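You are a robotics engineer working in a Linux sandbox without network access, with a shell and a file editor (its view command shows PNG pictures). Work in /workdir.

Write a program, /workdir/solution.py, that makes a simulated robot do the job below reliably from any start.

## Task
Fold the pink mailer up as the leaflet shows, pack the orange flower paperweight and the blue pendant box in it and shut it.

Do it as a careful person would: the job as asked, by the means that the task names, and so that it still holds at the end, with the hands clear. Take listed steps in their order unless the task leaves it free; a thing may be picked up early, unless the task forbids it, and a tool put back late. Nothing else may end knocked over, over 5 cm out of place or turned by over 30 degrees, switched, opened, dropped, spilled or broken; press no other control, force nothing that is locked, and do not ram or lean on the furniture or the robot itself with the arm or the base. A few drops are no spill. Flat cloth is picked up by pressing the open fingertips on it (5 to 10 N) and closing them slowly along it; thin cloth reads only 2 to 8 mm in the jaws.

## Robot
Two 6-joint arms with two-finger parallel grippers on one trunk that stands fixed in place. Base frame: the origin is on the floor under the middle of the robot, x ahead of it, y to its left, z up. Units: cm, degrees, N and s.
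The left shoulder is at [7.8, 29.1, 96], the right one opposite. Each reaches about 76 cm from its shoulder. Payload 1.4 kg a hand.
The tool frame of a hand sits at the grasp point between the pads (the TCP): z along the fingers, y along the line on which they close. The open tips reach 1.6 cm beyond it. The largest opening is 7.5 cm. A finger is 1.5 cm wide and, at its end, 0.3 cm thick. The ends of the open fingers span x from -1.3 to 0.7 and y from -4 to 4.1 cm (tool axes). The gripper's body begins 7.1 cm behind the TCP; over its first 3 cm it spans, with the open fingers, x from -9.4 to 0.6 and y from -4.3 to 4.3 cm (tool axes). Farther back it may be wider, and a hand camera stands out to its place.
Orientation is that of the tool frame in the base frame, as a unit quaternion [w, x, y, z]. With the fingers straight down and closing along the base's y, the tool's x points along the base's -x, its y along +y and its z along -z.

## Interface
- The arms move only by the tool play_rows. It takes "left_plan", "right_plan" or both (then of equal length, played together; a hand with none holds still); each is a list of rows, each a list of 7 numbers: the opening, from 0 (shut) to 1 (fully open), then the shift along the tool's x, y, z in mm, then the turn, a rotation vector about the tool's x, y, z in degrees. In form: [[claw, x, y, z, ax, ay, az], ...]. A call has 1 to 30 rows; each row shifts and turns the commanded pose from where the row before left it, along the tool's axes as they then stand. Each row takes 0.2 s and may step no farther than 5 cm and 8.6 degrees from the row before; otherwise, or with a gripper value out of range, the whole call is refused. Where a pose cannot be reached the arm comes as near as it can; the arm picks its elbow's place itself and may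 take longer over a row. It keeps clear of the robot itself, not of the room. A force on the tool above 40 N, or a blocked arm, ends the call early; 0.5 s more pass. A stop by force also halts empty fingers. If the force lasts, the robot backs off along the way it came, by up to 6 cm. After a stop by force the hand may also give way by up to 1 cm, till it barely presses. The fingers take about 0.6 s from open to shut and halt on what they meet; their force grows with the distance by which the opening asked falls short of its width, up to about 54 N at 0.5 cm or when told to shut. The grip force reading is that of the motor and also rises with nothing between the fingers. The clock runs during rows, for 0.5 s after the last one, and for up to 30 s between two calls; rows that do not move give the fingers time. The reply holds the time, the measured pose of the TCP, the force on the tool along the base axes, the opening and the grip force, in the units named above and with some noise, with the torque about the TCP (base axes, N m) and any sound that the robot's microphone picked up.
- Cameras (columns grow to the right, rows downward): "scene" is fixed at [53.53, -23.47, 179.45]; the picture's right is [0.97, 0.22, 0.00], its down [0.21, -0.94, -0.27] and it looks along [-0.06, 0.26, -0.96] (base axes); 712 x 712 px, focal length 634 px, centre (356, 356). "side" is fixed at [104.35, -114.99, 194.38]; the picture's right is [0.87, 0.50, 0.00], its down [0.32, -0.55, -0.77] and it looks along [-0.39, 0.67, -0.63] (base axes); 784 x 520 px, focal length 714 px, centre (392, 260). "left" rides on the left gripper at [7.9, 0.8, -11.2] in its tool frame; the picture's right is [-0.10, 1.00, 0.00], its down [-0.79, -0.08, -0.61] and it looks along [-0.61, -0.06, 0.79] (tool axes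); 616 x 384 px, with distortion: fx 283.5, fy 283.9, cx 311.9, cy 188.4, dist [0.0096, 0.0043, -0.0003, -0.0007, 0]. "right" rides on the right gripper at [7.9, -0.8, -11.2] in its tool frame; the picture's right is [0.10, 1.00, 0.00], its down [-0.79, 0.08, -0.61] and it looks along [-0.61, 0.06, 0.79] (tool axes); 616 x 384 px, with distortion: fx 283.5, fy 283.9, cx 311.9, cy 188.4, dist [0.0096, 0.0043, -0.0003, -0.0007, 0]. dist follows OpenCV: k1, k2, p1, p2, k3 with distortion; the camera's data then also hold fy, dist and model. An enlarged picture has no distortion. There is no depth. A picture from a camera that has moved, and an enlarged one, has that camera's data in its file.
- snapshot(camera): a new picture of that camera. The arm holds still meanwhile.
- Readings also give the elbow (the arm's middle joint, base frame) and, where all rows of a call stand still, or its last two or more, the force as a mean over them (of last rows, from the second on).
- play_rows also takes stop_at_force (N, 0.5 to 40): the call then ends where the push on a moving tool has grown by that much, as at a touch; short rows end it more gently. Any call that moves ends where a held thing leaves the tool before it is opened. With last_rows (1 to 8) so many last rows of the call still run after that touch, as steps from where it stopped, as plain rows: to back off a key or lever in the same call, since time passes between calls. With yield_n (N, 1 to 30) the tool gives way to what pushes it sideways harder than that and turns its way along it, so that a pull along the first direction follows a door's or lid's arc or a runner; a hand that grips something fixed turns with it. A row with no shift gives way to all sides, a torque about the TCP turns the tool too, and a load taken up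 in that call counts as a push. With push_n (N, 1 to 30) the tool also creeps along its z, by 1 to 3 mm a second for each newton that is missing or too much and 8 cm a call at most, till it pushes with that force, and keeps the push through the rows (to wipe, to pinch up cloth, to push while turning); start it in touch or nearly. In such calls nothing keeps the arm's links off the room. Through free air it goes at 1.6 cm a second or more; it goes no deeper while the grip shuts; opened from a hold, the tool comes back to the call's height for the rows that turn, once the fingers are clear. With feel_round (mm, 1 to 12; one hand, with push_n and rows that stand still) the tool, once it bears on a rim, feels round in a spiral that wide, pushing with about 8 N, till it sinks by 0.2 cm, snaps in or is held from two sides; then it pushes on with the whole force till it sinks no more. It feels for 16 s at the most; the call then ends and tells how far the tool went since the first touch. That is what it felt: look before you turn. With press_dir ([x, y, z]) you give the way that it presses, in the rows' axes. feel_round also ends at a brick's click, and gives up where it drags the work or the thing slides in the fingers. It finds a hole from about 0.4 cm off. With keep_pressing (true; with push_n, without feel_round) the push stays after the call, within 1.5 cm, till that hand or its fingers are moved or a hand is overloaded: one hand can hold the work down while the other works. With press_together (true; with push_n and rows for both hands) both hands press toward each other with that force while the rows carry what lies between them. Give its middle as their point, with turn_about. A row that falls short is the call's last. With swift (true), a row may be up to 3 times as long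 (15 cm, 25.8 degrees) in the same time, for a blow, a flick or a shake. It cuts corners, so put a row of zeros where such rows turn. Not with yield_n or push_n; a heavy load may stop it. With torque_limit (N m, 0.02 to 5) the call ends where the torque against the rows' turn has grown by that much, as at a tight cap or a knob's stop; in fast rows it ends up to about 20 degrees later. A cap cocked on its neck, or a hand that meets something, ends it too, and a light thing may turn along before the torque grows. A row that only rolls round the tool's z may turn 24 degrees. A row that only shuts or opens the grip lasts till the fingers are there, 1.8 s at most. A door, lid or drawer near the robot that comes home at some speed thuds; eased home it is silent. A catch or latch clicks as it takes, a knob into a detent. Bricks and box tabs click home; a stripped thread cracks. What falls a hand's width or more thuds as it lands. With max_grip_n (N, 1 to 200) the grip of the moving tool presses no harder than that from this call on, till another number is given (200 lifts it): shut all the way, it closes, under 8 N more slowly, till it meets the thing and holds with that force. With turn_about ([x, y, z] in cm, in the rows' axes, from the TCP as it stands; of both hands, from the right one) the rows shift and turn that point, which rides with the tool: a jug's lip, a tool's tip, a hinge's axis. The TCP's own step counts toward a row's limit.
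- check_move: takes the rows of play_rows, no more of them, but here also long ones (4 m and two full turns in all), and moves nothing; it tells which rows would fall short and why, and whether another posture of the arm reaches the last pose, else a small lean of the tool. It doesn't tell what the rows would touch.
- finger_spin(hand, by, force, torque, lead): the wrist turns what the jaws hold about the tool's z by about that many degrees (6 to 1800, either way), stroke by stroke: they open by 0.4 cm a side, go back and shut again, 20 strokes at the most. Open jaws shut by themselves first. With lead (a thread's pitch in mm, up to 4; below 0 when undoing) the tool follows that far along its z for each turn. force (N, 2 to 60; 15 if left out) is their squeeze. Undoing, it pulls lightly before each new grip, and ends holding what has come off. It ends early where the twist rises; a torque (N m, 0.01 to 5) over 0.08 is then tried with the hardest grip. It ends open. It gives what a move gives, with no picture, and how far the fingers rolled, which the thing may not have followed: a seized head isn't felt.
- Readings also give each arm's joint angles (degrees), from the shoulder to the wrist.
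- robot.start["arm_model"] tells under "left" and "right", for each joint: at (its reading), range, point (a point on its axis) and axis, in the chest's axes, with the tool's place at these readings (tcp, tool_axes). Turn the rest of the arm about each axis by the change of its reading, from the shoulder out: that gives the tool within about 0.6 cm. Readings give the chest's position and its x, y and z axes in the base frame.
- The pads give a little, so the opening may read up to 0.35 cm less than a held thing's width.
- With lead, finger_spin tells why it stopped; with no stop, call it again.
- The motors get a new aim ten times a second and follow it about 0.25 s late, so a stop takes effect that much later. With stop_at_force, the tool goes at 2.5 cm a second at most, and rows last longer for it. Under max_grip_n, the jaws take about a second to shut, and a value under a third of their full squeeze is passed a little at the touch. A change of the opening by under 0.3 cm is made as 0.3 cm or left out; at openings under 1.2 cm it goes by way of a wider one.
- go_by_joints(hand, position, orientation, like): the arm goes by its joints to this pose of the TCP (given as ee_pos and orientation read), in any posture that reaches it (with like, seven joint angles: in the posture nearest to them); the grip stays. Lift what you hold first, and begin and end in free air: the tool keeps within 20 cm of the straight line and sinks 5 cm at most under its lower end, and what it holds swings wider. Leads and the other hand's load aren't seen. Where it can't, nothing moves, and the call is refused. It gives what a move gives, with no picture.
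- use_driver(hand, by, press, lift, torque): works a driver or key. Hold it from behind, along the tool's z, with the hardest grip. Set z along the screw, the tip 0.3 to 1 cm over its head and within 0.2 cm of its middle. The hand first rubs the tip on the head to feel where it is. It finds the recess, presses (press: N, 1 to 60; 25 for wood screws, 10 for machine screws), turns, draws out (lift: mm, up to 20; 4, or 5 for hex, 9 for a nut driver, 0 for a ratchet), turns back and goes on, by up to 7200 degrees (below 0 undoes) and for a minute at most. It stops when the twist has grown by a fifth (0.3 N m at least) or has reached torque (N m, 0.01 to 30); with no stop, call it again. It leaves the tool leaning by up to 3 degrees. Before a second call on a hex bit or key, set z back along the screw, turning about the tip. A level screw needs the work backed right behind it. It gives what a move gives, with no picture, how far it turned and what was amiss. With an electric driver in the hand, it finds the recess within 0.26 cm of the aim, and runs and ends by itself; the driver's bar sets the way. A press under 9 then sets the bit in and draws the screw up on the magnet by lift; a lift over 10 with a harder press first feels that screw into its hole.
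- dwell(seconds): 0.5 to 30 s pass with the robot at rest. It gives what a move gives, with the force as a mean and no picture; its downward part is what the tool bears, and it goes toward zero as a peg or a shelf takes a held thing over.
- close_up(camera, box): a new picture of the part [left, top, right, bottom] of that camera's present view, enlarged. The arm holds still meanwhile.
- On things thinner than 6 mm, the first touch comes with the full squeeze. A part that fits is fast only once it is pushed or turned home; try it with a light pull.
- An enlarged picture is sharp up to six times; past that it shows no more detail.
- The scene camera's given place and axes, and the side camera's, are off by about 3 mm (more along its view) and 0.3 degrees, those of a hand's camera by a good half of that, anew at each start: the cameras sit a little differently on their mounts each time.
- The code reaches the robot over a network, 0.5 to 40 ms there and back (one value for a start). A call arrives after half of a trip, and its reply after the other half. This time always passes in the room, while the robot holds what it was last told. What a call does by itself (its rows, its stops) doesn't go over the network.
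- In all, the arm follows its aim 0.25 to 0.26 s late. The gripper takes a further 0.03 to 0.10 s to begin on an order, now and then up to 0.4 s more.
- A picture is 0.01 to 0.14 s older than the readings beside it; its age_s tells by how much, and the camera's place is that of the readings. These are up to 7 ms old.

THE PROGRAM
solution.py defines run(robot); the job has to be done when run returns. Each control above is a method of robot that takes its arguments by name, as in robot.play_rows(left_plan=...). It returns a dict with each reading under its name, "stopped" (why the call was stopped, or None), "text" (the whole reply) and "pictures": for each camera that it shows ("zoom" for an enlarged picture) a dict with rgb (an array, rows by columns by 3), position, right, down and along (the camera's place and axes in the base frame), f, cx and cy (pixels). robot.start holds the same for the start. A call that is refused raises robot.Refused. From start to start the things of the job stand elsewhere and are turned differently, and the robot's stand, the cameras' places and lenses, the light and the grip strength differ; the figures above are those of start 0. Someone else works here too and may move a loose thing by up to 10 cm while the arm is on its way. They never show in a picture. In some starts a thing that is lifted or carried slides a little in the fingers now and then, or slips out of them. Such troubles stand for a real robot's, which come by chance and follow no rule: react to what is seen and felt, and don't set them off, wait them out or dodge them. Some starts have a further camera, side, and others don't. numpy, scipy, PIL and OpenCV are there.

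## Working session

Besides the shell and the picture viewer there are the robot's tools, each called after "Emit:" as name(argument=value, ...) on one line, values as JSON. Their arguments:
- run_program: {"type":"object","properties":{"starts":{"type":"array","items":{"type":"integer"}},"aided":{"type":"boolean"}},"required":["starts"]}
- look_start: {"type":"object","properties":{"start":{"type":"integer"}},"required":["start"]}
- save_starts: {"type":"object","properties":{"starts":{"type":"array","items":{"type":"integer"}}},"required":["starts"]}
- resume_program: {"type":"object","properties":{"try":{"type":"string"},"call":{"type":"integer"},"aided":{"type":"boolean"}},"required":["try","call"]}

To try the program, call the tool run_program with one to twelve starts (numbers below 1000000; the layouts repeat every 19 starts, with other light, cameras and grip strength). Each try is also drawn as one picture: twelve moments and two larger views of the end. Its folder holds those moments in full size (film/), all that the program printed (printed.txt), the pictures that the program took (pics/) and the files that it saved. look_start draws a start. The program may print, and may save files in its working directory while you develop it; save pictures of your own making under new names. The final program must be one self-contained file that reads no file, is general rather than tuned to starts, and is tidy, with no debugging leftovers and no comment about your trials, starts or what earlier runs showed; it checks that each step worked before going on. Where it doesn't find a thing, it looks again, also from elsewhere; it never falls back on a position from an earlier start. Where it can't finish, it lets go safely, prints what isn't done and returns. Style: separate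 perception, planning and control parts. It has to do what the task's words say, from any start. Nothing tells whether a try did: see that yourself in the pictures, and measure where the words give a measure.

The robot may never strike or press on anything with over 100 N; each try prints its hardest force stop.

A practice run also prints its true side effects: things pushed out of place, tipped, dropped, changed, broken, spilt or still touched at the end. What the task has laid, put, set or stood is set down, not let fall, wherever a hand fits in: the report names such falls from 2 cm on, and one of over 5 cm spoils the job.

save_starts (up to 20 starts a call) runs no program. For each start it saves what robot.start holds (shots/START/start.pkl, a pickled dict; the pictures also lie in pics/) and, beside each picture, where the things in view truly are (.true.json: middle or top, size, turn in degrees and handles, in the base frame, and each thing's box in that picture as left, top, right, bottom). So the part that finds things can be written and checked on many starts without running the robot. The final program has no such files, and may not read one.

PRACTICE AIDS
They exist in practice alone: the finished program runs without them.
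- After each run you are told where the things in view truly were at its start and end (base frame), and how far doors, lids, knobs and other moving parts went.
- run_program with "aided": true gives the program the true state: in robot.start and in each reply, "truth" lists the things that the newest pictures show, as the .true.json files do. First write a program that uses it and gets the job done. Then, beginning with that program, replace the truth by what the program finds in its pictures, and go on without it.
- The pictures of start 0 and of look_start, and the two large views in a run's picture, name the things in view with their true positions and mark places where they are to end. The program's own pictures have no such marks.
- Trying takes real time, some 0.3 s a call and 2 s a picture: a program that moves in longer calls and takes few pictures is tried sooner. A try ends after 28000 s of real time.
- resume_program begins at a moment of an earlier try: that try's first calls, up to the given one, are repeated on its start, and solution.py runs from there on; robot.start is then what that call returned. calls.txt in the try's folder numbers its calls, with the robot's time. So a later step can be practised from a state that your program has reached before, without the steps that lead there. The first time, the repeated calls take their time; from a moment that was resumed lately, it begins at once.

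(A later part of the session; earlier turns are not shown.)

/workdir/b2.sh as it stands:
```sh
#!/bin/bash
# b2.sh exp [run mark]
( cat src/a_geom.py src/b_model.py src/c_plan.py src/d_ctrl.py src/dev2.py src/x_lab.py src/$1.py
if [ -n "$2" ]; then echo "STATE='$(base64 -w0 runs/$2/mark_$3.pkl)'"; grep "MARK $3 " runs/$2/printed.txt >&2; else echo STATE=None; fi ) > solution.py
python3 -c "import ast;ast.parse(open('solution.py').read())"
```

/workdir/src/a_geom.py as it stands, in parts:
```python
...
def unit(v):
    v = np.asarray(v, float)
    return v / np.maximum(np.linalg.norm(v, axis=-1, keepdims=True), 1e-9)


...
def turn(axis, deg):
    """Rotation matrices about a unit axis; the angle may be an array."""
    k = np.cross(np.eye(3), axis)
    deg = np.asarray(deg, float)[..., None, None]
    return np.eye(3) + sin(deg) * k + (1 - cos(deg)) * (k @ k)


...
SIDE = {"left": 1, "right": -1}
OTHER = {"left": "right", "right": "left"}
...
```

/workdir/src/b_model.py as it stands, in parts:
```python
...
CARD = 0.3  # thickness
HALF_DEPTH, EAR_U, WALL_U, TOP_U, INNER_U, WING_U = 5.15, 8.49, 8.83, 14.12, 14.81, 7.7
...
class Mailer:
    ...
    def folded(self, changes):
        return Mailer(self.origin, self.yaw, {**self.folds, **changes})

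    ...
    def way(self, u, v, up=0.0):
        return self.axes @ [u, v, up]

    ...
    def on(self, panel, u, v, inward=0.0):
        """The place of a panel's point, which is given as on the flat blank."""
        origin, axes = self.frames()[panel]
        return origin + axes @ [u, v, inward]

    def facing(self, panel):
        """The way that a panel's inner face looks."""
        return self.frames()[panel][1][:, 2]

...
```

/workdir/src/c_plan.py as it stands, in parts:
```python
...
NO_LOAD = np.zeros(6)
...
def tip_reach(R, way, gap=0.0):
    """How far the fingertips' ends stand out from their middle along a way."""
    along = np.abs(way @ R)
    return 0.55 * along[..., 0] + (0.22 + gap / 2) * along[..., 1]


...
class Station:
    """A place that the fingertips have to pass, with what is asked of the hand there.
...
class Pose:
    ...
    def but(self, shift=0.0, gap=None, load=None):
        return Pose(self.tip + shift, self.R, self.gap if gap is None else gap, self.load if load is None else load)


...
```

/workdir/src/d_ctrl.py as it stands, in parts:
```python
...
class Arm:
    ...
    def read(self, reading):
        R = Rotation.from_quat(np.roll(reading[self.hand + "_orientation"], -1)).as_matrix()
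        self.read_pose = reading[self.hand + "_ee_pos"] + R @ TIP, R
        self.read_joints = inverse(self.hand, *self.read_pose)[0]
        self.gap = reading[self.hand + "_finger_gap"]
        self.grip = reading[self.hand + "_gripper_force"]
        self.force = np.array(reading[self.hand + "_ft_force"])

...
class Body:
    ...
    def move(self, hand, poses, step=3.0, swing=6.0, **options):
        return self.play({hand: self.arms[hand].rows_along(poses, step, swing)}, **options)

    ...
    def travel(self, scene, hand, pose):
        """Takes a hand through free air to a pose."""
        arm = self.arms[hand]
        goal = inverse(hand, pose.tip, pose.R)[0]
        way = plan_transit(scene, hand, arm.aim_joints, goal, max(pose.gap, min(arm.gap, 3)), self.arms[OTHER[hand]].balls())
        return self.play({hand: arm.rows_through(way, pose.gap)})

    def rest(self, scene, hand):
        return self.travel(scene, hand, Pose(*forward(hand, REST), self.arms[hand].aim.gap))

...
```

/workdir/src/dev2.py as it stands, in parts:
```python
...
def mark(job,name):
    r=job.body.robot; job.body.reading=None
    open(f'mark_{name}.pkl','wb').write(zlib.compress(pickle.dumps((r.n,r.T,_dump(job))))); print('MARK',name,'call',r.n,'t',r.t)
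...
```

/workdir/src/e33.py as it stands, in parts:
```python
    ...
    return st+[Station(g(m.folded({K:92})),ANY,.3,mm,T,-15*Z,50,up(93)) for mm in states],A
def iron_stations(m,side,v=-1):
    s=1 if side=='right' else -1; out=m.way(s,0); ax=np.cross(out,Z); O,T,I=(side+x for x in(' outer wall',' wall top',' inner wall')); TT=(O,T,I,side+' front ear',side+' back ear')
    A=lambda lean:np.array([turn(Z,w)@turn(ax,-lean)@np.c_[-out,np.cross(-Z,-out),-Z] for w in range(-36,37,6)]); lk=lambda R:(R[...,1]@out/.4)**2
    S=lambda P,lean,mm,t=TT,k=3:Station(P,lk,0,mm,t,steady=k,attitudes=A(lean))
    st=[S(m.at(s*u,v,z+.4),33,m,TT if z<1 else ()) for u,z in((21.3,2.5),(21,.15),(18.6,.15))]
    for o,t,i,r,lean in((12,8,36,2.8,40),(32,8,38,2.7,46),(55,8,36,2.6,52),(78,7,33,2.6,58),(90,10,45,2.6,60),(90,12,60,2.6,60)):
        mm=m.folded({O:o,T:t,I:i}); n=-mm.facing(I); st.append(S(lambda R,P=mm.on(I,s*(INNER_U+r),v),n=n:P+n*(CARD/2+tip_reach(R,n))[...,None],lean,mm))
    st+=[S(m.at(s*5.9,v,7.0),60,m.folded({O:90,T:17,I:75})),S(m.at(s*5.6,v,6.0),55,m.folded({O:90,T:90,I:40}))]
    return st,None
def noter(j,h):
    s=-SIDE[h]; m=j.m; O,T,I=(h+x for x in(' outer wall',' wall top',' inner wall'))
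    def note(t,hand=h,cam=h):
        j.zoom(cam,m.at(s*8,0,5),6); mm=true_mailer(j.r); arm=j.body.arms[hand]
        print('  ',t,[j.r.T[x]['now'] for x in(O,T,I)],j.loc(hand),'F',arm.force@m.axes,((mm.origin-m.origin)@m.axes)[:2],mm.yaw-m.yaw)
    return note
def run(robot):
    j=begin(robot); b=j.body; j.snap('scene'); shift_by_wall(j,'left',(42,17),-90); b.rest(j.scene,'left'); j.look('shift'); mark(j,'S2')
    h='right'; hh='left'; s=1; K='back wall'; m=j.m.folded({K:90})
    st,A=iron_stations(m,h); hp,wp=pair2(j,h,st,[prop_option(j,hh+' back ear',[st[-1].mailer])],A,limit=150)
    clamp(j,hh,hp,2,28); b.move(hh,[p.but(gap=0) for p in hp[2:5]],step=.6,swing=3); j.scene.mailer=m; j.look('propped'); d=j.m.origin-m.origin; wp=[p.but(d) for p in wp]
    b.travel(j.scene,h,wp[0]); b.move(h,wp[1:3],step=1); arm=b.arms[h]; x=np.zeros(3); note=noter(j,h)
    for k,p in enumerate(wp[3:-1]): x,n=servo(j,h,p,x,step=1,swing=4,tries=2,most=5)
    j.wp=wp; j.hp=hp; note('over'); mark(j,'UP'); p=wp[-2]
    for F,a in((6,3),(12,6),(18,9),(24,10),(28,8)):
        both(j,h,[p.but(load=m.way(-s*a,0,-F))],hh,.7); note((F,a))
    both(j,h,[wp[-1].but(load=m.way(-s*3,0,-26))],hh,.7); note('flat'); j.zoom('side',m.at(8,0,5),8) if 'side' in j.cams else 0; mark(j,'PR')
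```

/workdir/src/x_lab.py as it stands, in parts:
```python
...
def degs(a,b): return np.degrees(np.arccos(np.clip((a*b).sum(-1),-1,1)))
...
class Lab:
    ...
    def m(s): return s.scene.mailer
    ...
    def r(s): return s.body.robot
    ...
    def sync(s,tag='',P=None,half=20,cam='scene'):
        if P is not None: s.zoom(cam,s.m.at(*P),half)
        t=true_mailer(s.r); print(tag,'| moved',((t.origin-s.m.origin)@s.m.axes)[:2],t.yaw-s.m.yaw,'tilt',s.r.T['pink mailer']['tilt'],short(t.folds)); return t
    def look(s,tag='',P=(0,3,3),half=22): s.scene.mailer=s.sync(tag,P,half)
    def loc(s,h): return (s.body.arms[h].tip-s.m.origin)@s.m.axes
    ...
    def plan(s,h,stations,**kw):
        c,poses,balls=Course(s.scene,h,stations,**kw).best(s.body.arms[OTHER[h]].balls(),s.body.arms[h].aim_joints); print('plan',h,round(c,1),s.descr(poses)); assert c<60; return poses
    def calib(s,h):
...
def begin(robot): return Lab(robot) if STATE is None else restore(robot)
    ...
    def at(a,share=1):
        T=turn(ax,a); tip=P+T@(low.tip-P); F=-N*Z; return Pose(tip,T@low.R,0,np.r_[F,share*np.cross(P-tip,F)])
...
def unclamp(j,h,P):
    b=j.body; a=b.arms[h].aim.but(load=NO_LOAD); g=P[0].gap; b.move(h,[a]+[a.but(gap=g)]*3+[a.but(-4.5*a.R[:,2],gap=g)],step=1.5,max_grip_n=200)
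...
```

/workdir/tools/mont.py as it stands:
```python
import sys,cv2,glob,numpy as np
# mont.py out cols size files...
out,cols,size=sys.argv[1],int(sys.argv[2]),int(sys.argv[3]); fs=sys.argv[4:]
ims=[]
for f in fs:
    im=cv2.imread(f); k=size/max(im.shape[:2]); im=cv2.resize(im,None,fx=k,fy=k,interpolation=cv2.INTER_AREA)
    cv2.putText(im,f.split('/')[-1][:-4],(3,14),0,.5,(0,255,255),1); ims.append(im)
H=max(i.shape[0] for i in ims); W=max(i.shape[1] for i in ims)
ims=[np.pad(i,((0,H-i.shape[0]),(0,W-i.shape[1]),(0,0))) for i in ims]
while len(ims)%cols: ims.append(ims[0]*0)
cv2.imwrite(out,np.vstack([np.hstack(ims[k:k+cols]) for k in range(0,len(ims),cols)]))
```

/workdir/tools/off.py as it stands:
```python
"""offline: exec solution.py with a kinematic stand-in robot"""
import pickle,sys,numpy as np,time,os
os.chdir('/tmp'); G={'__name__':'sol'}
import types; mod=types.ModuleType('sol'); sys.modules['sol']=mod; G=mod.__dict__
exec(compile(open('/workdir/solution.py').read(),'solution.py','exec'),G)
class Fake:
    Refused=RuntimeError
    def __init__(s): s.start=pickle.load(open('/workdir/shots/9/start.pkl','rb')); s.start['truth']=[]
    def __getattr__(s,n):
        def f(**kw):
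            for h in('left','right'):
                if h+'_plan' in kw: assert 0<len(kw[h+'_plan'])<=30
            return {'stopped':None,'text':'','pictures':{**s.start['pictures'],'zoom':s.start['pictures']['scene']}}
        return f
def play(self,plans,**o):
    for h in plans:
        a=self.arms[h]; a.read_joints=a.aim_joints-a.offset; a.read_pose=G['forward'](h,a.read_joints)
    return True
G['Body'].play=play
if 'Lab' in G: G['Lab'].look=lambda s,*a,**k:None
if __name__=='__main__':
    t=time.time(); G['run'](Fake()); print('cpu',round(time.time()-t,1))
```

```bash
cd /workdir; python3 - <<'E'
s=open('src/e33.py').read()
a=s.index('def iron_stations'); b=s.index('def noter')
s=s[:a]+'''def iron_stations(m,side,v=-1):
    s=1 if side=='right' else -1; out=m.way(s,0); ax=np.cross(out,Z); O,T,I=(side+x for x in(' outer wall',' wall top',' inner wall')); TT=(O,T,I,side+' front ear',side+' back ear')
    A=lambda lean:np.array([turn(Z,w)@turn(ax,-lean)@np.c_[np.cross(y,-Z),y,-Z] for w in range(-36,37,6) for y in(out,-out)]); lk=lambda R:(R[...,0]@out/.4)**2
    S=lambda P,lean,mm,t=TT,k=3:Station(P,lk,0,mm,t,steady=k,attitudes=A(lean))
    st=[S(m.at(s*u,v,z+.2),42,m,TT if z<1 else ()) for u,z in((21.3,2.5),(21,.15),(18.4,.15))]
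    for o,t,i,r,lean in((12,8,36,2.8,45),(32,8,38,2.7,55),(55,8,36,2.6,65),(78,7,33,2.6,75),(90,10,45,2.4,80),(90,12,58,2.2,83)):
        mm=m.folded({O:o,T:t,I:i}); n=-mm.facing(I); st.append(S(lambda R,P=mm.on(I,s*(INNER_U+r),v),n=n:P+n*(CARD/2+tip_reach(R,n))[...,None],lean,mm))
    st+=[S(m.at(s*7.1,v,6.6),83,m.folded({O:90,T:17,I:75})),S(m.at(s*6.8,v,5.9),80,m.folded({O:90,T:90,I:40}))]
    return st,None
'''+s[b:]
open('src/e33.py','w').write(s)
E
./b2.sh e33 048_start9 E && python3 tools/off.py 2>&1 | grep -v "^   (" | cut -c1-250 | head -24
```

```text
shift 0.4 4@-90/x-180 4@-90/x-180 4@-92/x178 4@-93/x177 4@-95/x175
grip left tip [ 3.   -5.36  3.29] err [ 0. -0.  0.] F [ 1.27 -1.52 -3.3 ] gap 0.0 0.0
MARK S2 call 281 t 0
pair right [26.9 16.5 10.4] hold [-8.49  4.81  3.71] 52@-90/x-90 work 42@0/x-90 42@0/x-90 42@0/x-90 45@0/x-90 55@0/x-90 65@0/x-90 75@-6/x-96 80@-6/x-96 83@-6/x-96 83@-6/x-96 80@-6/x-96
   over [0.0, -0.3, 17.1] [ 7.1 -1.   6.6] F [ 0.3 -0.5 -4. ] [ 6.8 -2.9] 5.0
MARK UP call 282 t 0
   flat [0.0, -0.3, 17.1] [ 6.8 -1.   5.9] F [ 0.3 -0.5 -4. ] [ 6.8 -2.9] 5.0
MARK PR call 289 t 0
cpu 1.1MARK E call 280 t 0
```

```bash
cd /workdir; ./b2.sh e33 048_start9 E && python3 tools/off.py 2>&1 | grep -v "^   (" | cut -c1-200 | tail -4; ls runs | tail -3
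```

```text
MARK UP call 282 t 0
   flat [0.0, -0.3, 17.1] [ 6.8 -1.   5.9] F [ 0.3 -0.5 -4. ] [ 6.8 -2.9] 5.0
MARK PR call 289 t 0
cpu 0.4
051_start9
052_start9
053_start9MARK E call 280 t 0
```

Emit:
resume_program(try="048_start9", call=280, aided=true)

```text
start 9: the program ran to its end; ended at 612 s after 43 calls; force stops 0; side effects: pm box left back ear is still touched; pm box left front ear is still touched; pm box right roll is still touched; picture: runs/054_start9/film.png
truly, at the start (base frame, cm): pink mailer middle [41.8, 21.4, 74.1], turned -86.0 degrees; orange flower paperweight middle [52.8, -17.4, 76.2], turned -56.0 degrees; pink mailer inside top [42.2, 21.4, 74.3], turned -86.0 degrees; blue pendant box middle [61.5, -11.5, 76.1], turned -51.0 degrees; pink mailer front wall middle [34.1, 20.8, 74.1], turned to 0.0 degrees (shut 90.0, open 0.0); pink mailer left front ear middle [33.4, 31.5, 74.1], turned to -0.0 degrees (shut 90.0, open 0.0); pink mailer right front ear middle [35.0, 10.1, 74.1], turned to -0.0 degrees (shut 90.0, open 0.0); pink mailer left outer wall middle [41.0, 32.8, 74.1], turned to -0.0 degrees (shut 90.0, open 0.0); pink mailer right outer wall middle [42.7, 9.9, 74.1], turned to -0.0 degrees (shut 90.0, open 0.0); pink mailer left wall top middle [40.8, 35.8, 74.1], turned to -0.0 degrees (shut 90.0, open 0.0); pink mailer back wall middle [49.6, 21.9, 74.1], turned to -0.0 degrees (shut 90.0, open 0.0); pink mailer left inner wall middle [40.6, 38.7, 74.1], turned to -0.0 degrees (shut 90.0, open 0.0); pink mailer right wall top middle [42.9, 6.9, 74.1], turned to -0.0 degrees (shut 90.0, open 0.0); pink mailer left back ear middle [48.7, 32.6, 74.1], turned to 0.0 degrees (shut 90.0, open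 0.0); pink mailer right back ear middle [50.3, 11.2, 74.1], turned to 0.0 degrees (shut 90.0, open 0.0); pink mailer right inner wall middle [43.1, 4.0, 74.1], turned to -0.0 degrees (shut 90.0, open 0.0)
truly, at the end (base frame, cm): pink mailer middle [41.9, 17.1, 74.1], turned -88.0 degrees; orange flower paperweight middle [52.8, -17.4, 76.2], turned -56.0 degrees; pink mailer inside top [42.3, 17.1, 74.3], turned -88.0 degrees; blue pendant box middle [61.5, -11.5, 76.1], turned -51.0 degrees; pink mailer right wall top middle [42.3, 8.7, 79.4], turned to 92.0 degrees (shut 90.0, open 0.0); pink mailer left back ear middle [44.5, 25.7, 76.7], turned to 89.9 degrees (shut 90.0, open 0.0); pink mailer right inner wall middle [42.2, 11.0, 77.8], turned to 35.5 degrees (shut 90.0, open 0.0); pink mailer right front ear middle [39.3, 8.5, 76.8], turned to 91.3 degrees (shut 90.0, open 0.0); pink mailer right outer wall middle [42.3, 8.3, 76.8], turned to 90.3 degrees (shut 90.0, open 0.0); pink mailer left front ear middle [38.5, 25.6, 76.8], turned to 85.8 degrees (shut 90.0, open 0.0); pink mailer left outer wall middle [41.5, 28.6, 74.2], turned to 0.1 degrees (shut 90.0, open 0.0); pink mailer right back ear middle [45.2, 8.7, 76.7], turned to 89.8 degrees (shut 90.0, open 0.0); pink mailer left wall top middle [41.3, 31.6, 74.2], turned to -0.1 degrees (shut 90.0, open 0.0); pink mailer left lid wing middle [45.9, 26.7, 84.5], turned to 27.4 degrees (shut 90.0, open 0.0); pink mailer right lid wing middle [47.6, 7.7, 84.5], turned to 0.3 degrees (shut 90.0, open 0.0); pink mailer left inner wall middle [41.2, 34.3, 75.1], turned to 22.4 degrees (shut 90.0, open 0.0)
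truly, parts that move: pink mailer front wall turns from 90 (shut) to 0 (open) degrees: 0 at the start, 0 to 87.2 on the way, 87.2 at the end; pink mailer left front ear turns from 90 (shut) to 0 (open) degrees: -0 at the start, -0 to 86.2 on the way, 85.8 at the end; pink mailer right front ear turns from 90 (shut) to 0 (open) degrees: -0 at the start, -0 to 91.4 on the way, 91.3 at the end; pink mailer left outer wall turns from 90 (shut) to 0 (open) degrees: -0 at the start, -0 to 0.1 on the way, 0.1 at the end; pink mailer right outer wall turns from 90 (shut) to 0 (open) degrees: -0 at the start, -0 to 90.5 on the way, 90.3 at the end; pink mailer left wall top turns from 90 (shut) to 0 (open) degrees: -0 at the start, -0.1 to -0 on the way, -0.1 at the end; pink mailer back wall turns from 90 (shut) to 0 (open) degrees: -0 at the start, -0 to 90 on the way, 89.8 at the end; pink mailer left inner wall turns from 90 (shut) to 0 (open) degrees: -0 at the start, -0 to 22.4 on the way, 22.4 at the end
shift 0.4 4@-90/x-180 4@-90/x-180 4@-92/x178 4@-93/x177 4@-95/x175
grip left tip [ 3.04 -5.58  2.97] err [ 0.04 -0.22 -0.33] F [-2.01 -1.23  2.8 ] gap 0.27 23.9
shift | moved [ 0.1 -0.2] 1.0 tilt 0 FW=86 BW=48 RFE=91 RBE=88 RIW=17 LFE=86 LBE=92 LIW=22 LLW=27
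MARK S2 call 288 t 0
pair right [25.4 14.9 10.4] hold [-8.49  4.87  3.72] 53@-90/x-90 work 42@-0/x-90 42@-0/x-90 42@-0/x-90 45@-0/x-90 55@-0/x-90 65@-0/x-90 75@-6/x-96 80@-6/x-96 83@-6/x-96 83@-6/x-96 80@-6/x-96
propped | moved [-0.2  0.2] 1.0 tilt 0 FW=87 BW=90 RFE=91 RBE=88 RIW=17 LFE=85 LBE=89 LIW=22 LLW=27
   over [90.5, 10.2, 39.8] [ 7.01 -0.69  7.21] F [ 0.95 -1.43  6.9 ] [-0.  -0.1] 0.0
MARK UP call 310 t 0
   (6, 3) [90.5, 15.4, 52.9] [ 6.72 -1.04  6.32] F [0.88 2.17 6.5 ] [-0.  -0.1] 0.0
   (12, 6) [90.5, 15.7, 72.2] [ 6.54 -1.16  5.54] F [ 2.17  1.83 12.8 ] [-0.  -0.1] 0.0
   (18, 9) [90.5, 31.4, 57.0] [ 6.33 -1.29  5.19] F [ 4.48  2.34 16.8 ] [-0.  -0.1] 0.0
   (24, 10) [89.5, 90.3, 35.5] [ 6.1  -1.46  4.34] F [ 0.43  3.59 20.7 ] [-0.  -0.1] 0.0
   (28, 8) [89.4, 90.4, 35.5] [ 6.22 -1.53  4.02] F [-0.64  1.62 23.9 ] [-0.  -0.1] 0.0
   flat [90.3, 91.9, 35.5] [ 6.3  -1.23  4.19] F [ 0.21 -2.61 20.9 ] [-0.  -0.1] 0.0
MARK PR call 323 t 0
```

```bash
cd /workdir
python3 - <<'E'
s=open('/workdir/src/e33.py').read()
s=s[:s.index('def run(robot)')]+'''
def seat(j,h,note,v=1.2):
    """h presses the knuckle; the other hand pushes the inner wall home"""
    b=j.body; hh=OTHER[h]; s=-SIDE[h]; O,T,I=(h+x for x in(' outer wall',' wall top',' inner wall')); m=j.m.folded({O:90,T:90,I:36}); j.scene.mailer=m
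    lk=lambda R:(degs(-R[...,2],unit(m.way(-s*.8,-.2,1)))/20)**2
    S=lambda u,z,i,t:Station(m.at(s*u,v,z),lk,0,m.folded({I:i}),t,steady=20)
    wp=j.plan(hh,[S(-.5,6,36,()),S(2.5,3,36,(I,)),S(4.6,2.6,40,(I,)),S(6.2,2.2,63,(I,)),S(7.6,2.2,90,(I,h+' back ear',h+' front ear'))])
    b.travel(j.scene,hh,wp[0]); b.move(hh,wp[1:3],step=1); note('near',hh,hh)
    b.move(hh,wp[3:],step=.6); note('at',hh,hh)
    for F in(2,4,7,10): b.move(hh,[wp[-1].but(load=m.way(s*F,0))]); note(F,hh,hh)
    b.move(hh,[wp[-1],wp[-2],wp[1]],step=1); note('off',hh,hh); return wp
def unpress(j,h):
    b=j.body; a=b.arms[h].aim.but(load=NO_LOAD); b.move(h,[a,a.but(2*Z),a.but(3*Z-4*a.R[:,2])],step=1)
def run(robot):
    j=begin(robot); b=j.body; h='right'; hh='left'; note=noter(j,h)
    unclamp(j,hh,j.hp); j.sync('released',(0,3,4),14); wp=seat(j,h,note); unpress(j,h); note('free',hh,hh); b.move(hh,[wp[0]]); j.scene.mailer=j.m.folded({'right inner wall':90}); b.rest(j.scene,h); b.rest(j.scene,hh); j.look('rolled'); mark(j,'R1')
'''
open('/workdir/src/e34.py','w').write(s)
E
./b2.sh e34 054_start9 PR && python3 tools/off.py 2>&1 | grep -v "^   " | cut -c1-250 | head -24
```

```text
released | moved [-0.  -0.1] 0.0 tilt 0 FW=87 BW=90 RFE=91 RBE=90 ROW=90 RWT=92 RIW=36 LFE=86 LBE=90 LIW=22 LLW=27
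plan left 121.1 48@-116/x-80 48@-116/x-80 48@-129/x-79 48@-129/x-79 48@-129/x-79
Traceback (most recent call last):
  File "/workdir/tools/off.py", line 22, in <module>
  File "solution.py", line 1158, in run
  File "solution.py", line 1149, in seat
  File "solution.py", line 688, in plan
AssertionErrorMARK PR call 323 t 0
```

```bash
cd /workdir; sed -i 's/^    wp=j.plan(hh,\[S(-.5,6,36,()),\(.*\)\])$/    st=[S(-.5,6,36,()),\1]; why(j,hh,st,None,b.arms[h].balls()); wp=j.plan(hh,st)/' src/e34.py; ./b2.sh e34 054_start9 PR && python3 tools/off.py 2>&1 | cut -c1-250 | head -8
```

```text
released | moved [-0.  -0.1] 0.0 tilt 0 FW=87 BW=90 RFE=91 RBE=90 ROW=90 RWT=92 RIW=36 LFE=86 LBE=90 LIW=22 LLW=27
   cost 1 like 0.3 spare 43 room 1.5 lid palm 2.1 40@-150/x173 other 6.0
   cost 1 like 0.3 spare 43 room 1.2 tuck flap wrist 1.8 40@-150/x173 other 2.6
   cost 6 like 1.8 spare 36 room 0.4 lid palm 1.0 48@-129/x-116 other 1.3
   cost 12 like 1.8 spare 37 room 0.2 lid palm 0.8 48@-129/x-79 other 0.2
   cost 62 like 2.5 spare 25 room -0.3 front wall palm 0.3 64@-140/x-70 other 0.2
plan left 121.1 48@-116/x-80 48@-116/x-80 48@-129/x-79 48@-129/x-79 48@-129/x-79
Traceback (most recent call last):MARK PR call 323 t 0
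```

```bash
cd /workdir; sed -i 's/assert c<60; return poses/assert c<150; return poses/' src/x_lab.py; sed -i 's/why(j,hh,st,None,b.arms\[h\].balls()); //; s/S(7.6,2.2,90/S(7.5,1.8,90/; s/S(6.2,2.2,63/S(6.2,1.9,63/' src/e34.py; ./b2.sh e34 054_start9 PR && python3 tools/off.py 2>&1 | grep -v "^   " | cut -c1-250 | head -8
```

```text
released | moved [-0.  -0.1] 0.0 tilt 0 FW=87 BW=90 RFE=91 RBE=90 ROW=90 RWT=92 RIW=36 LFE=86 LBE=90 LIW=22 LLW=27
plan left 112.2 48@-116/x-80 48@-116/x-80 48@-129/x-79 48@-129/x-79 48@-129/x-79
MARK R1 call 332 t 0
cpu 0.5MARK PR call 323 t 0
```

Emit:
resume_program(try="054_start9", call=323, aided=true)

```text
start 9: the program ran to its end; ended at 639 s after 23 calls; force stops 0; side effects: none; picture: runs/055_start9/film.png
truly, at the start (base frame, cm): pink mailer middle [41.8, 21.4, 74.1], turned -86.0 degrees; orange flower paperweight middle [52.8, -17.4, 76.2], turned -56.0 degrees; pink mailer inside top [42.2, 21.4, 74.3], turned -86.0 degrees; blue pendant box middle [61.5, -11.5, 76.1], turned -51.0 degrees; pink mailer front wall middle [34.1, 20.8, 74.1], turned to 0.0 degrees (shut 90.0, open 0.0); pink mailer left front ear middle [33.4, 31.5, 74.1], turned to -0.0 degrees (shut 90.0, open 0.0); pink mailer right front ear middle [35.0, 10.1, 74.1], turned to -0.0 degrees (shut 90.0, open 0.0); pink mailer left outer wall middle [41.0, 32.8, 74.1], turned to -0.0 degrees (shut 90.0, open 0.0); pink mailer right outer wall middle [42.7, 9.9, 74.1], turned to -0.0 degrees (shut 90.0, open 0.0); pink mailer left wall top middle [40.8, 35.8, 74.1], turned to -0.0 degrees (shut 90.0, open 0.0); pink mailer back wall middle [49.6, 21.9, 74.1], turned to -0.0 degrees (shut 90.0, open 0.0); pink mailer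 left inner wall middle [40.6, 38.7, 74.1], turned to -0.0 degrees (shut 90.0, open 0.0); pink mailer right wall top middle [42.9, 6.9, 74.1], turned to -0.0 degrees (shut 90.0, open 0.0); pink mailer left back ear middle [48.7, 32.6, 74.1], turned to 0.0 degrees (shut 90.0, open 0.0); pink mailer right back ear middle [50.3, 11.2, 74.1], turned to 0.0 degrees (shut 90.0, open 0.0); pink mailer right inner wall middle [43.1, 4.0, 74.1], turned to -0.0 degrees (shut 90.0, open 0.0)
truly, at the end (base frame, cm): pink mailer middle [44.6, 15.2, 74.1], turned -97.0 degrees; orange flower paperweight middle [52.8, -17.4, 76.2], turned -56.0 degrees; pink mailer inside top [45.0, 15.2, 74.3], turned -97.0 degrees; blue pendant box middle [61.5, -11.5, 76.1], turned -51.0 degrees; pink mailer left front ear middle [42.2, 24.1, 77.0], turned to 89.0 degrees (shut 90.0, open 0.0); pink mailer left lid wing middle [56.0, 23.3, 83.2], turned to 27.3 degrees (shut 90.0, open 0.0); pink mailer front wall middle [38.9, 15.9, 76.7], turned to 78.7 degrees (shut 90.0, open 0.0); pink mailer tuck flap middle [59.7, 13.4, 88.6], turned to -0.8 degrees (shut 90.0, open 0.0); pink mailer left back ear middle [50.3, 23.1, 77.5], turned to 89.6 degrees (shut 90.0, open 0.0); pink mailer left inner wall middle [46.6, 32.3, 75.2], turned to 22.2 degrees (shut 90.0, open 0.0); pink mailer lid middle [55.5, 13.9, 82.6], turned to -0.6 degrees (shut 90.0, open 0.0); pink mailer left outer wall middle [46.0, 26.6, 74.2], turned to 0.7 degrees (shut 90.0, open 0.0); pink mailer left wall top middle [46.3, 29.6, 74.2], turned to -0.2 degrees (shut 90.0, open 0.0); pink mailer right inner wall middle [43.4, 5.4, 80.6], turned to 35.6 degrees (shut 90.0, open 0.0); pink mailer right front ear middle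 [40.1, 7.2, 77.0], turned to 91.1 degrees (shut 90.0, open 0.0); pink mailer back wall middle [51.2, 14.4, 76.4], turned to 55.6 degrees (shut 90.0, open 0.0)
truly, parts that move: pink mailer front wall turns from 90 (shut) to 0 (open) degrees: 0 at the start, 0 to 91.5 on the way, 78.7 at the end; pink mailer left front ear turns from 90 (shut) to 0 (open) degrees: -0 at the start, -0 to 97.8 on the way, 89 at the end; pink mailer right front ear turns from 90 (shut) to 0 (open) degrees: -0 at the start, -0 to 92.6 on the way, 91.1 at the end; pink mailer left outer wall turns from 90 (shut) to 0 (open) degrees: -0 at the start, -0.1 to 0.7 on the way, 0.7 at the end; pink mailer right outer wall turns from 90 (shut) to 0 (open) degrees: -0 at the start, -0 to 90.5 on the way, 51.9 at the end; pink mailer left wall top turns from 90 (shut) to 0 (open) degrees: -0 at the start, -0.2 to -0 on the way, -0.2 at the end; pink mailer back wall turns from 90 (shut) to 0 (open) degrees: -0 at the start, -0 to 90 on the way, 55.6 at the end; pink mailer left inner wall turns from 90 (shut) to 0 (open) degrees: -0 at the start, -0 to 22.4 on the way, 22.2 at the end
released | moved [-0.  -0.1] 0.0 tilt 0 FW=87 BW=90 RFE=91 RBE=90 ROW=90 RWT=91 RIW=36 LFE=81 LBE=90 LIW=22 LLW=27
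plan left 112.2 48@-116/x-80 48@-116/x-80 48@-129/x-79 48@-129/x-79 48@-129/x-79
TEXT 327 ['stopped in row 5 (left hand): the held thing left the tool; the commanded pose is now the measured one']
   near [90.5, 79.7, 34.7] [1.93 2.   3.4 ] F [-0.09  0.2   0.9 ] [2.3  2.82] -7.0
   at [88.8, 72.3, 41.2] [6.42 1.58 1.49] F [-5.64 -3.81  2.8 ] [2.3  2.82] -7.0
   2 [85.4, 70.5, 41.2] [7.12 1.33 1.6 ] F [-5.82 -3.2   1.9 ] [2.49 2.51] -5.0
   4 [84.9, 70.0, 40.5] [7.48 1.13 1.76] F [-5.39 -2.51  1.  ] [2.68 2.31] -3.0
   7 [83.9, 69.0, 39.8] [8.21 1.09 2.13] F [-7.58 -2.04 -0.6 ] [3.09 2.39] -4.0
   10 [80.7, 68.2, 37.7] [9.3  0.96 2.68] F [-7.02 -0.36 -3.4 ] [3.78 2.37] -5.0
   off [69.3, 60.9, 46.7] [2.74 0.81 2.99] F [ 2.11  3.23 -3.7 ] [1.99 2.53] -9.0
TEXT 341 ['right hand out of reach, approached as far as the arm can: row 12 (row 12: joint 4 at its end (1 is at the shoulder); short by 1.1 cm and 1.0 degrees)']
   free [52.0, 53.3, 35.6] [2.33 0.93 2.94] F [ 2.32  3.52 -3.4 ] [1.99 2.53] -9.0
rolled | moved [1.99 2.53] -9.0 tilt 0 FW=79 BW=56 RFE=91 RBE=77 ROW=52 RWT=53 RIW=36 LFE=89 LBE=90 LIW=22 LLW=27
MARK R1 call 346 t 0
```

```bash
cd /workdir; sed -n '324,336p' runs/055_start9/calls.txt | cut -c1-150; ls runs/055_start9/pics runs/055_start9/film | head -40; python3 tools/mont.py pics/m.png 3 520 runs/055_start9/pics/*zoom.png | tail -1
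```

```text
324 614.7 s play_rows
325 614.7 s close_up
326 616.6 s play_rows
327 618.7 s play_rows
328 618.7 s close_up
329 621.4 s play_rows
330 621.5 s close_up
331 622.3 s play_rows
332 622.3 s close_up
333 623.0 s play_rows
334 623.0 s close_up
335 623.8 s play_rows
336 623.8 s close_up
runs/055_start9/film:
00_563s.png
01_563s.png
02_594s.png
03_594s.png
04_594s.png
05_594s.png
06_627s.png
07_627s.png
08_627s.png
09_627s.png
10_639s.png
11_639s.png

runs/055_start9/pics:
385_zoom.json
385_zoom.png
387_zoom.json
387_zoom.png
390_zoom.json
390_zoom.png
392_zoom.json
392_zoom.png
394_zoom.json
394_zoom.png
396_zoom.json
396_zoom.png
398_zoom.json
398_zoom.png
400_zoom.json
400_zoom.png
403_zoom.json
403_zoom.png
405_zoom.json
405_zoom.png
409_zoom.json
409_zoom.png
```

View /workdir/runs/055_start9/film.png

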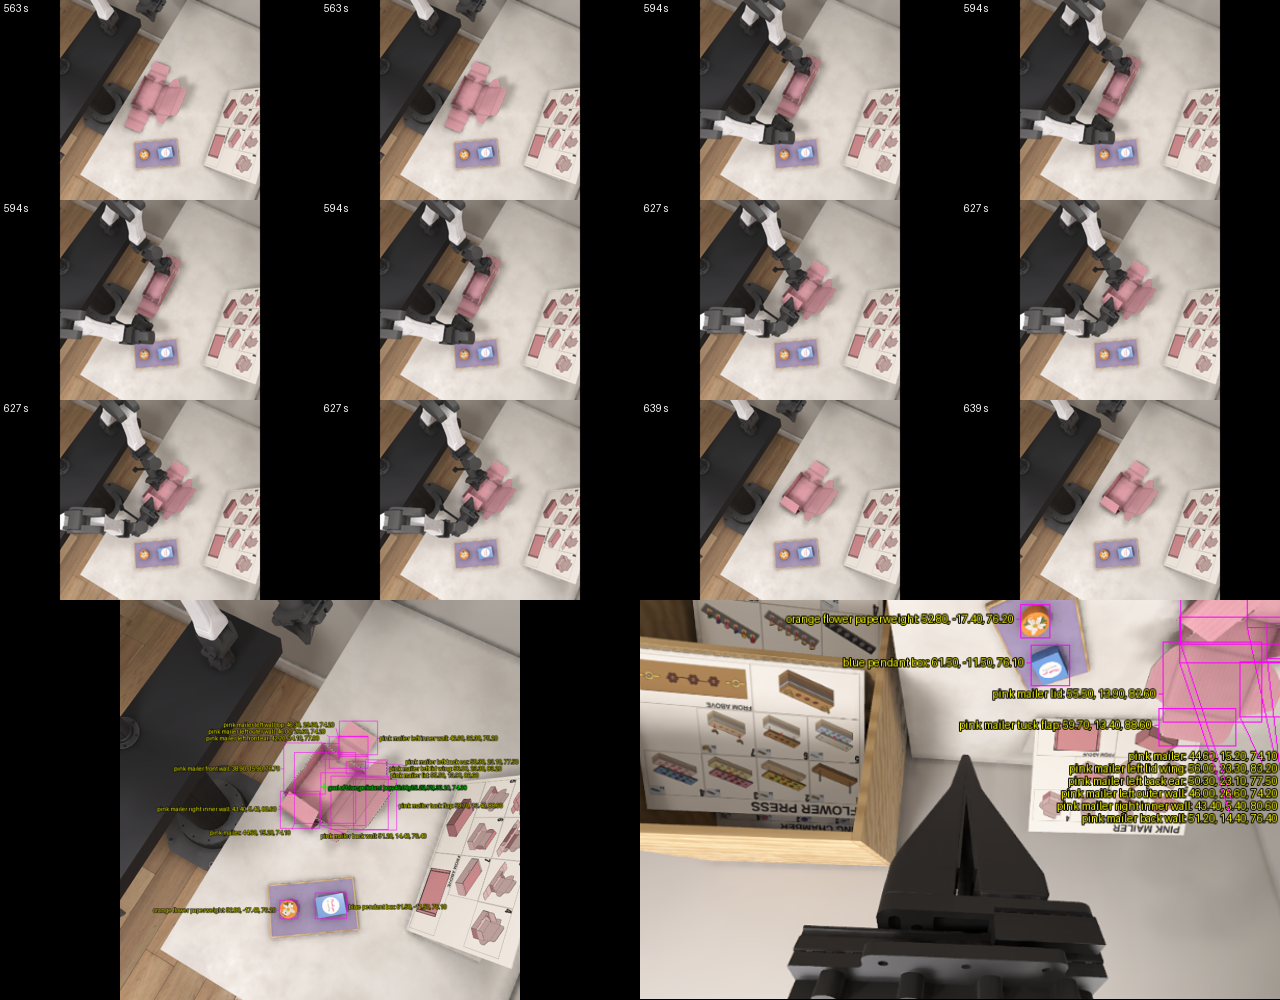

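```bash
cd /workdir; sed -i "s/unclamp(j,hh,j.hp); j.sync/unclamp(j,hh,j.hp); b.move(hh,[b.arms[hh].aim.but(3*Z)]); j.sync/" src/e34.py; ./b2.sh e34 054_start9 PR && python3 tools/off.py 2>&1 | grep -v "^   " | cut -c1-250 | head -8
```

```text
released | moved [-0.  -0.1] 0.0 tilt 0 FW=87 BW=90 RFE=91 RBE=90 ROW=90 RWT=92 RIW=36 LFE=86 LBE=90 LIW=22 LLW=27
plan left 112.2 48@-116/x-80 48@-116/x-80 48@-129/x-79 48@-129/x-79 48@-129/x-79
MARK R1 call 332 t 0
cpu 0.6MARK PR call 323 t 0
```

Emit:
resume_program(try="054_start9", call=323, aided=true)

```text
start 9: the program ran to its end; ended at 638 s after 24 calls; force stops 0; side effects: none; picture: runs/056_start9/film.png
truly, at the start (base frame, cm): pink mailer middle [41.8, 21.4, 74.1], turned -86.0 degrees; orange flower paperweight middle [52.8, -17.4, 76.2], turned -56.0 degrees; pink mailer inside top [42.2, 21.4, 74.3], turned -86.0 degrees; blue pendant box middle [61.5, -11.5, 76.1], turned -51.0 degrees; pink mailer front wall middle [34.1, 20.8, 74.1], turned to 0.0 degrees (shut 90.0, open 0.0); pink mailer left front ear middle [33.4, 31.5, 74.1], turned to -0.0 degrees (shut 90.0, open 0.0); pink mailer right front ear middle [35.0, 10.1, 74.1], turned to -0.0 degrees (shut 90.0, open 0.0); pink mailer left outer wall middle [41.0, 32.8, 74.1], turned to -0.0 degrees (shut 90.0, open 0.0); pink mailer right outer wall middle [42.7, 9.9, 74.1], turned to -0.0 degrees (shut 90.0, open 0.0); pink mailer left wall top middle [40.8, 35.8, 74.1], turned to -0.0 degrees (shut 90.0, open 0.0); pink mailer back wall middle [49.6, 21.9, 74.1], turned to -0.0 degrees (shut 90.0, open 0.0); pink mailer left inner wall middle [40.6, 38.7, 74.1], turned to -0.0 degrees (shut 90.0, open 0.0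); pink mailer right wall top middle [42.9, 6.9, 74.1], turned to -0.0 degrees (shut 90.0, open 0.0); pink mailer left back ear middle [48.7, 32.6, 74.1], turned to 0.0 degrees (shut 90.0, open 0.0); pink mailer right back ear middle [50.3, 11.2, 74.1], turned to 0.0 degrees (shut 90.0, open 0.0); pink mailer right inner wall middle [43.1, 4.0, 74.1], turned to -0.0 degrees (shut 90.0, open 0.0)
truly, at the end (base frame, cm): pink mailer middle [41.9, 17.5, 74.1], turned -88.0 degrees; orange flower paperweight middle [52.8, -17.4, 76.2], turned -56.0 degrees; pink mailer inside top [42.3, 17.5, 74.3], turned -88.0 degrees; blue pendant box middle [61.5, -11.5, 76.1], turned -51.0 degrees; pink mailer left lid wing middle [51.9, 27.2, 83.2], turned to 27.3 degrees (shut 90.0, open 0.0); pink mailer left front ear middle [38.6, 26.2, 76.8], turned to 81.7 degrees (shut 90.0, open 0.0); pink mailer tuck flap middle [57.1, 18.0, 88.6], turned to -0.8 degrees (shut 90.0, open 0.0); pink mailer left back ear middle [46.4, 26.2, 77.5], turned to 89.6 degrees (shut 90.0, open 0.0); pink mailer front wall middle [36.6, 17.4, 76.8], turned to 87.4 degrees (shut 90.0, open 0.0); pink mailer lid middle [52.9, 17.9, 82.6], turned to -0.8 degrees (shut 90.0, open 0.0); pink mailer left inner wall middle [41.4, 34.7, 75.1], turned to 22.3 degrees (shut 90.0, open 0.0); pink mailer left outer wall middle [41.5, 29.0, 74.2], turned to 0.1 degrees (shut 90.0, open 0.0); pink mailer left wall top middle [41.5, 32.0, 74.2], turned to -0.1 degrees (shut 90.0, open 0.0); pink mailer right inner wall middle [42.2, 7.7, 80.5], turned to 36.6 degrees (shut 90.0, open 0.0); pink mailer back wall middle [48.6, 17.7, 76.4], turned to 55.7 degrees (shut 90.0, open 0.0); pink mailer right lid wing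 middle [53.2, 8.3, 82.7], turned to 0.3 degrees (shut 90.0, open 0.0)
truly, parts that move: pink mailer front wall turns from 90 (shut) to 0 (open) degrees: 0 at the start, 0 to 87.4 on the way, 87.4 at the end; pink mailer left front ear turns from 90 (shut) to 0 (open) degrees: -0 at the start, -0 to 85.8 on the way, 81.7 at the end; pink mailer right front ear turns from 90 (shut) to 0 (open) degrees: -0 at the start, -0 to 91.3 on the way, 90.8 at the end; pink mailer left outer wall turns from 90 (shut) to 0 (open) degrees: -0 at the start, -0 to 0.1 on the way, 0.1 at the end; pink mailer right outer wall turns from 90 (shut) to 0 (open) degrees: -0 at the start, -0 to 90.5 on the way, 52.1 at the end; pink mailer left wall top turns from 90 (shut) to 0 (open) degrees: -0 at the start, -0.1 to -0 on the way, -0.1 at the end; pink mailer back wall turns from 90 (shut) to 0 (open) degrees: -0 at the start, -0 to 84.6 on the way, 55.7 at the end; pink mailer left inner wall turns from 90 (shut) to 0 (open) degrees: -0 at the start, -0 to 22.4 on the way, 22.3 at the end
released | moved [-0.  -0.1] 0.0 tilt 0 FW=87 BW=84 RFE=91 RBE=90 ROW=90 RWT=92 RIW=36 LFE=82 LBE=90 LIW=22 LLW=27
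plan left 112.2 48@-116/x-80 48@-116/x-80 48@-129/x-79 48@-129/x-79 48@-129/x-79
   near [90.5, 91.9, 38.7] [4.31 1.72 2.72] F [-1.16 -4.46  3.  ] [-0.  -0.1] 0.0
   at [90.4, 92.5, 67.1] [6.81 1.41 1.72] F [-5.35 -4.12  5.8 ] [-0.  -0.1] 0.0
   2 [90.3, 92.6, 67.1] [6.85 1.42 1.71] F [-5.52 -3.41  3.4 ] [-0.  -0.1] 0.0
   4 [90.3, 92.6, 67.2] [6.98 1.4  1.76] F [-7.69 -2.53  1.6 ] [-0.  -0.1] 0.0
   7 [90.0, 92.7, 67.5] [7.11 1.41 1.82] F [-9.96 -1.45  1.5 ] [-0.  -0.1] 0.0
   10 [89.5, 92.9, 67.9] [7.3  1.4  1.92] F [-10.95  -1.22  -1.3 ] [-0.  -0.1] 0.0
   off [89.2, 93.2, 36.6] [2.5  0.69 2.6 ] F [ 1.94  3.83 -3.9 ] [-0.  -0.1] 1.0
   free [52.1, 54.7, 36.6] [2.28 0.88 2.62] F [ 2.03  3.63 -4.2 ] [-0.4  -0.09] 0.0
rolled | moved [-0.4  -0.09] 0.0 tilt 0 FW=87 BW=56 RFE=91 RBE=87 ROW=52 RWT=55 RIW=37 LFE=82 LBE=90 LIW=22 LLW=27
MARK R1 call 347 t 0
```

```bash
cd /workdir; python3 - <<'E'
s=open('src/e34.py').read()
s=s.replace("    for F in(2,4,7,10): b.move(hh,[wp[-1].but(load=m.way(s*F,0))]); note(F,hh,hh)\n",
"""    b.move(hh,[wp[-1].but(load=m.way(s*4,0))]); a=b.arms[h].aim
    for N in(14,9,5,10,16,22,28):
        b.move(h,[a.but(load=m.way(-s*5,0,-N))]); note(N,hh,hh); print('      K',j.r.T['back wall']['now'],j.loc(h))
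""")
open('src/e34.py','w').write(s)
E
./b2.sh e34 054_start9 PR && python3 tools/off.py 2>&1 | grep -v "^   " | cut -c1-250 | head -8
```

```text
released | moved [-0.  -0.1] 0.0 tilt 0 FW=87 BW=90 RFE=91 RBE=90 ROW=90 RWT=92 RIW=36 LFE=86 LBE=90 LIW=22 LLW=27
plan left 112.2 48@-116/x-80 48@-116/x-80 48@-129/x-79 48@-129/x-79 48@-129/x-79
MARK R1 call 335 t 0
cpu 0.6MARK PR call 323 t 0
```

Emit:
resume_program(try="054_start9", call=323, aided=true)

```text
start 9: the program ran to its end; ended at 643 s after 31 calls; force stops 0; side effects: none; picture: runs/057_start9/film.png
truly, at the start (base frame, cm): pink mailer middle [41.8, 21.4, 74.1], turned -86.0 degrees; orange flower paperweight middle [52.8, -17.4, 76.2], turned -56.0 degrees; pink mailer inside top [42.2, 21.4, 74.3], turned -86.0 degrees; blue pendant box middle [61.5, -11.5, 76.1], turned -51.0 degrees; pink mailer front wall middle [34.1, 20.8, 74.1], turned to 0.0 degrees (shut 90.0, open 0.0); pink mailer left front ear middle [33.4, 31.5, 74.1], turned to -0.0 degrees (shut 90.0, open 0.0); pink mailer right front ear middle [35.0, 10.1, 74.1], turned to -0.0 degrees (shut 90.0, open 0.0); pink mailer left outer wall middle [41.0, 32.8, 74.1], turned to -0.0 degrees (shut 90.0, open 0.0); pink mailer right outer wall middle [42.7, 9.9, 74.1], turned to -0.0 degrees (shut 90.0, open 0.0); pink mailer left wall top middle [40.8, 35.8, 74.1], turned to -0.0 degrees (shut 90.0, open 0.0); pink mailer back wall middle [49.6, 21.9, 74.1], turned to -0.0 degrees (shut 90.0, open 0.0); pink mailer left inner wall middle [40.6, 38.7, 74.1], turned to -0.0 degrees (shut 90.0, open 0.0); pink mailer right wall top middle [42.9, 6.9, 74.1], turned to -0.0 degrees (shut 90.0, open 0.0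); pink mailer left back ear middle [48.7, 32.6, 74.1], turned to 0.0 degrees (shut 90.0, open 0.0); pink mailer right back ear middle [50.3, 11.2, 74.1], turned to 0.0 degrees (shut 90.0, open 0.0); pink mailer right inner wall middle [43.1, 4.0, 74.1], turned to -0.0 degrees (shut 90.0, open 0.0)
truly, at the end (base frame, cm): pink mailer middle [42.4, 16.5, 74.1], turned -92.0 degrees; orange flower paperweight middle [52.8, -17.4, 76.2], turned -56.0 degrees; pink mailer inside top [42.8, 16.4, 74.3], turned -92.0 degrees; blue pendant box middle [61.5, -11.5, 76.1], turned -51.0 degrees; pink mailer left lid wing middle [53.1, 25.4, 83.2], turned to 27.3 degrees (shut 90.0, open 0.0); pink mailer left front ear middle [39.7, 25.4, 76.8], turned to 80.7 degrees (shut 90.0, open 0.0); pink mailer tuck flap middle [57.5, 15.9, 88.6], turned to -0.8 degrees (shut 90.0, open 0.0); pink mailer front wall middle [37.1, 16.7, 76.8], turned to 87.4 degrees (shut 90.0, open 0.0); pink mailer left back ear middle [47.4, 24.8, 77.5], turned to 89.6 degrees (shut 90.0, open 0.0); pink mailer lid middle [53.4, 16.0, 82.6], turned to -0.6 degrees (shut 90.0, open 0.0); pink mailer left inner wall middle [43.1, 33.6, 75.1], turned to 22.3 degrees (shut 90.0, open 0.0); pink mailer left outer wall middle [42.8, 28.0, 74.2], turned to 0.0 degrees (shut 90.0, open 0.0); pink mailer left wall top middle [42.9, 30.9, 74.2], turned to -0.1 degrees (shut 90.0, open 0.0); pink mailer right inner wall middle [42.0, 6.1, 80.4], turned to 36.6 degrees (shut 90.0, open 0.0); pink mailer back wall middle [49.0, 16.2, 76.4], turned to 55.7 degrees (shut 90.0, open 0.0); pink mailer right lid wing middle [53.0, 6.4, 82.7], turned to 0.3 degrees (shut 90.0, open 0.0)
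truly, parts that move: pink mailer front wall turns from 90 (shut) to 0 (open) degrees: 0 at the start, 0 to 87.4 on the way, 87.4 at the end; pink mailer left front ear turns from 90 (shut) to 0 (open) degrees: -0 at the start, -0 to 85.8 on the way, 80.7 at the end; pink mailer right front ear turns from 90 (shut) to 0 (open) degrees: -0 at the start, -0 to 91.3 on the way, 89.5 at the end; pink mailer left outer wall turns from 90 (shut) to 0 (open) degrees: -0 at the start, -0 to 0.1 on the way, 0 at the end; pink mailer right outer wall turns from 90 (shut) to 0 (open) degrees: -0 at the start, -0 to 90.5 on the way, 47.4 at the end; pink mailer left wall top turns from 90 (shut) to 0 (open) degrees: -0 at the start, -0.1 to -0 on the way, -0.1 at the end; pink mailer back wall turns from 90 (shut) to 0 (open) degrees: -0 at the start, -0 to 84.5 on the way, 55.7 at the end; pink mailer left inner wall turns from 90 (shut) to 0 (open) degrees: -0 at the start, -0 to 22.4 on the way, 22.3 at the end
released | moved [-0.  -0.1] 0.0 tilt 0 FW=87 BW=84 RFE=91 RBE=90 ROW=90 RWT=92 RIW=36 LFE=81 LBE=90 LIW=22 LLW=27
plan left 112.2 48@-116/x-80 48@-116/x-80 48@-129/x-79 48@-129/x-79 48@-129/x-79
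   near [90.5, 91.9, 38.3] [4.28 1.67 2.74] F [ 0.02 -5.2   3.2 ] [-0.  -0.1] 0.0
   at [90.4, 92.5, 67.2] [6.8  1.38 1.68] F [-5.45 -4.11  5.8 ] [-0.  -0.1] 0.0
   14 [90.1, 92.4, 67.7] [6.97 1.34 1.76] F [-6.34 -3.78  1.3 ] [-0.  -0.1] 0.0
      K 84.5 [ 6.   -1.15  4.84]
   9 [90.0, 92.4, 67.9] [7.01 1.34 1.76] F [-6.29 -2.58  1.9 ] [-0.  -0.1] 0.0
      K 84.5 [ 6.01 -1.16  5.03]
   5 [88.5, 90.6, 64.2] [7.71 1.19 2.05] F [-6.2  -2.69  2.6 ] [1.11 0.26] -3.0
      K 83.8 [ 6.   -1.21  5.33]
   10 [88.5, 90.6, 64.0] [7.8  1.14 2.08] F [-4.17 -1.96  0.9 ] [1.21 0.36] -3.0
      K 83.7 [ 6.08 -1.27  5.02]
   16 [88.5, 90.7, 64.0] [7.81 1.14 2.09] F [-5.67 -1.9   0.9 ] [1.21 0.36] -3.0
      K 83.7 [ 6.13 -1.37  4.73]
   22 [88.5, 90.9, 63.7] [7.82 1.14 2.09] F [-4.91 -2.93  0.8 ] [1.21 0.36] -3.0
      K 83.7 [ 6.26 -1.59  4.37]
   28 [88.5, 91.0, 63.7] [7.82 1.14 2.09] F [-5.02 -3.43  0.1 ] [1.21 0.36] -3.0
      K 83.7 [ 6.33 -1.82  3.75]
   off [88.5, 86.5, 36.6] [2.58 0.76 2.79] F [ 1.94  4.03 -4.  ] [1.21 0.36] -3.0
   free [47.4, 54.2, 36.6] [2.39 0.77 2.83] F [ 2.23  3.62 -3.9 ] [0.61 0.38] -4.0
rolled | moved [0.61 0.38] -4.0 tilt 0 FW=87 BW=56 RFE=90 RBE=88 ROW=47 RWT=54 RIW=37 LFE=81 LBE=90 LIW=22 LLW=27
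MARK R1 call 354 t 0
```

```bash
cd /workdir; ls runs/057_start9/pics/*zoom.png; python3 tools/mont.py pics/m.png 2 640 $(ls runs/057_start9/pics/*zoom.png | sed -n '2,3p;6p;11p') | tail -1
```

```text
runs/057_start9/pics/386_zoom.png
runs/057_start9/pics/389_zoom.png
runs/057_start9/pics/392_zoom.png
runs/057_start9/pics/394_zoom.png
runs/057_start9/pics/397_zoom.png
runs/057_start9/pics/399_zoom.png
runs/057_start9/pics/401_zoom.png
runs/057_start9/pics/403_zoom.png
runs/057_start9/pics/405_zoom.png
runs/057_start9/pics/407_zoom.png
runs/057_start9/pics/409_zoom.png
runs/057_start9/pics/411_zoom.png
runs/057_start9/pics/413_zoom.png
runs/057_start9/pics/417_zoom.png
```

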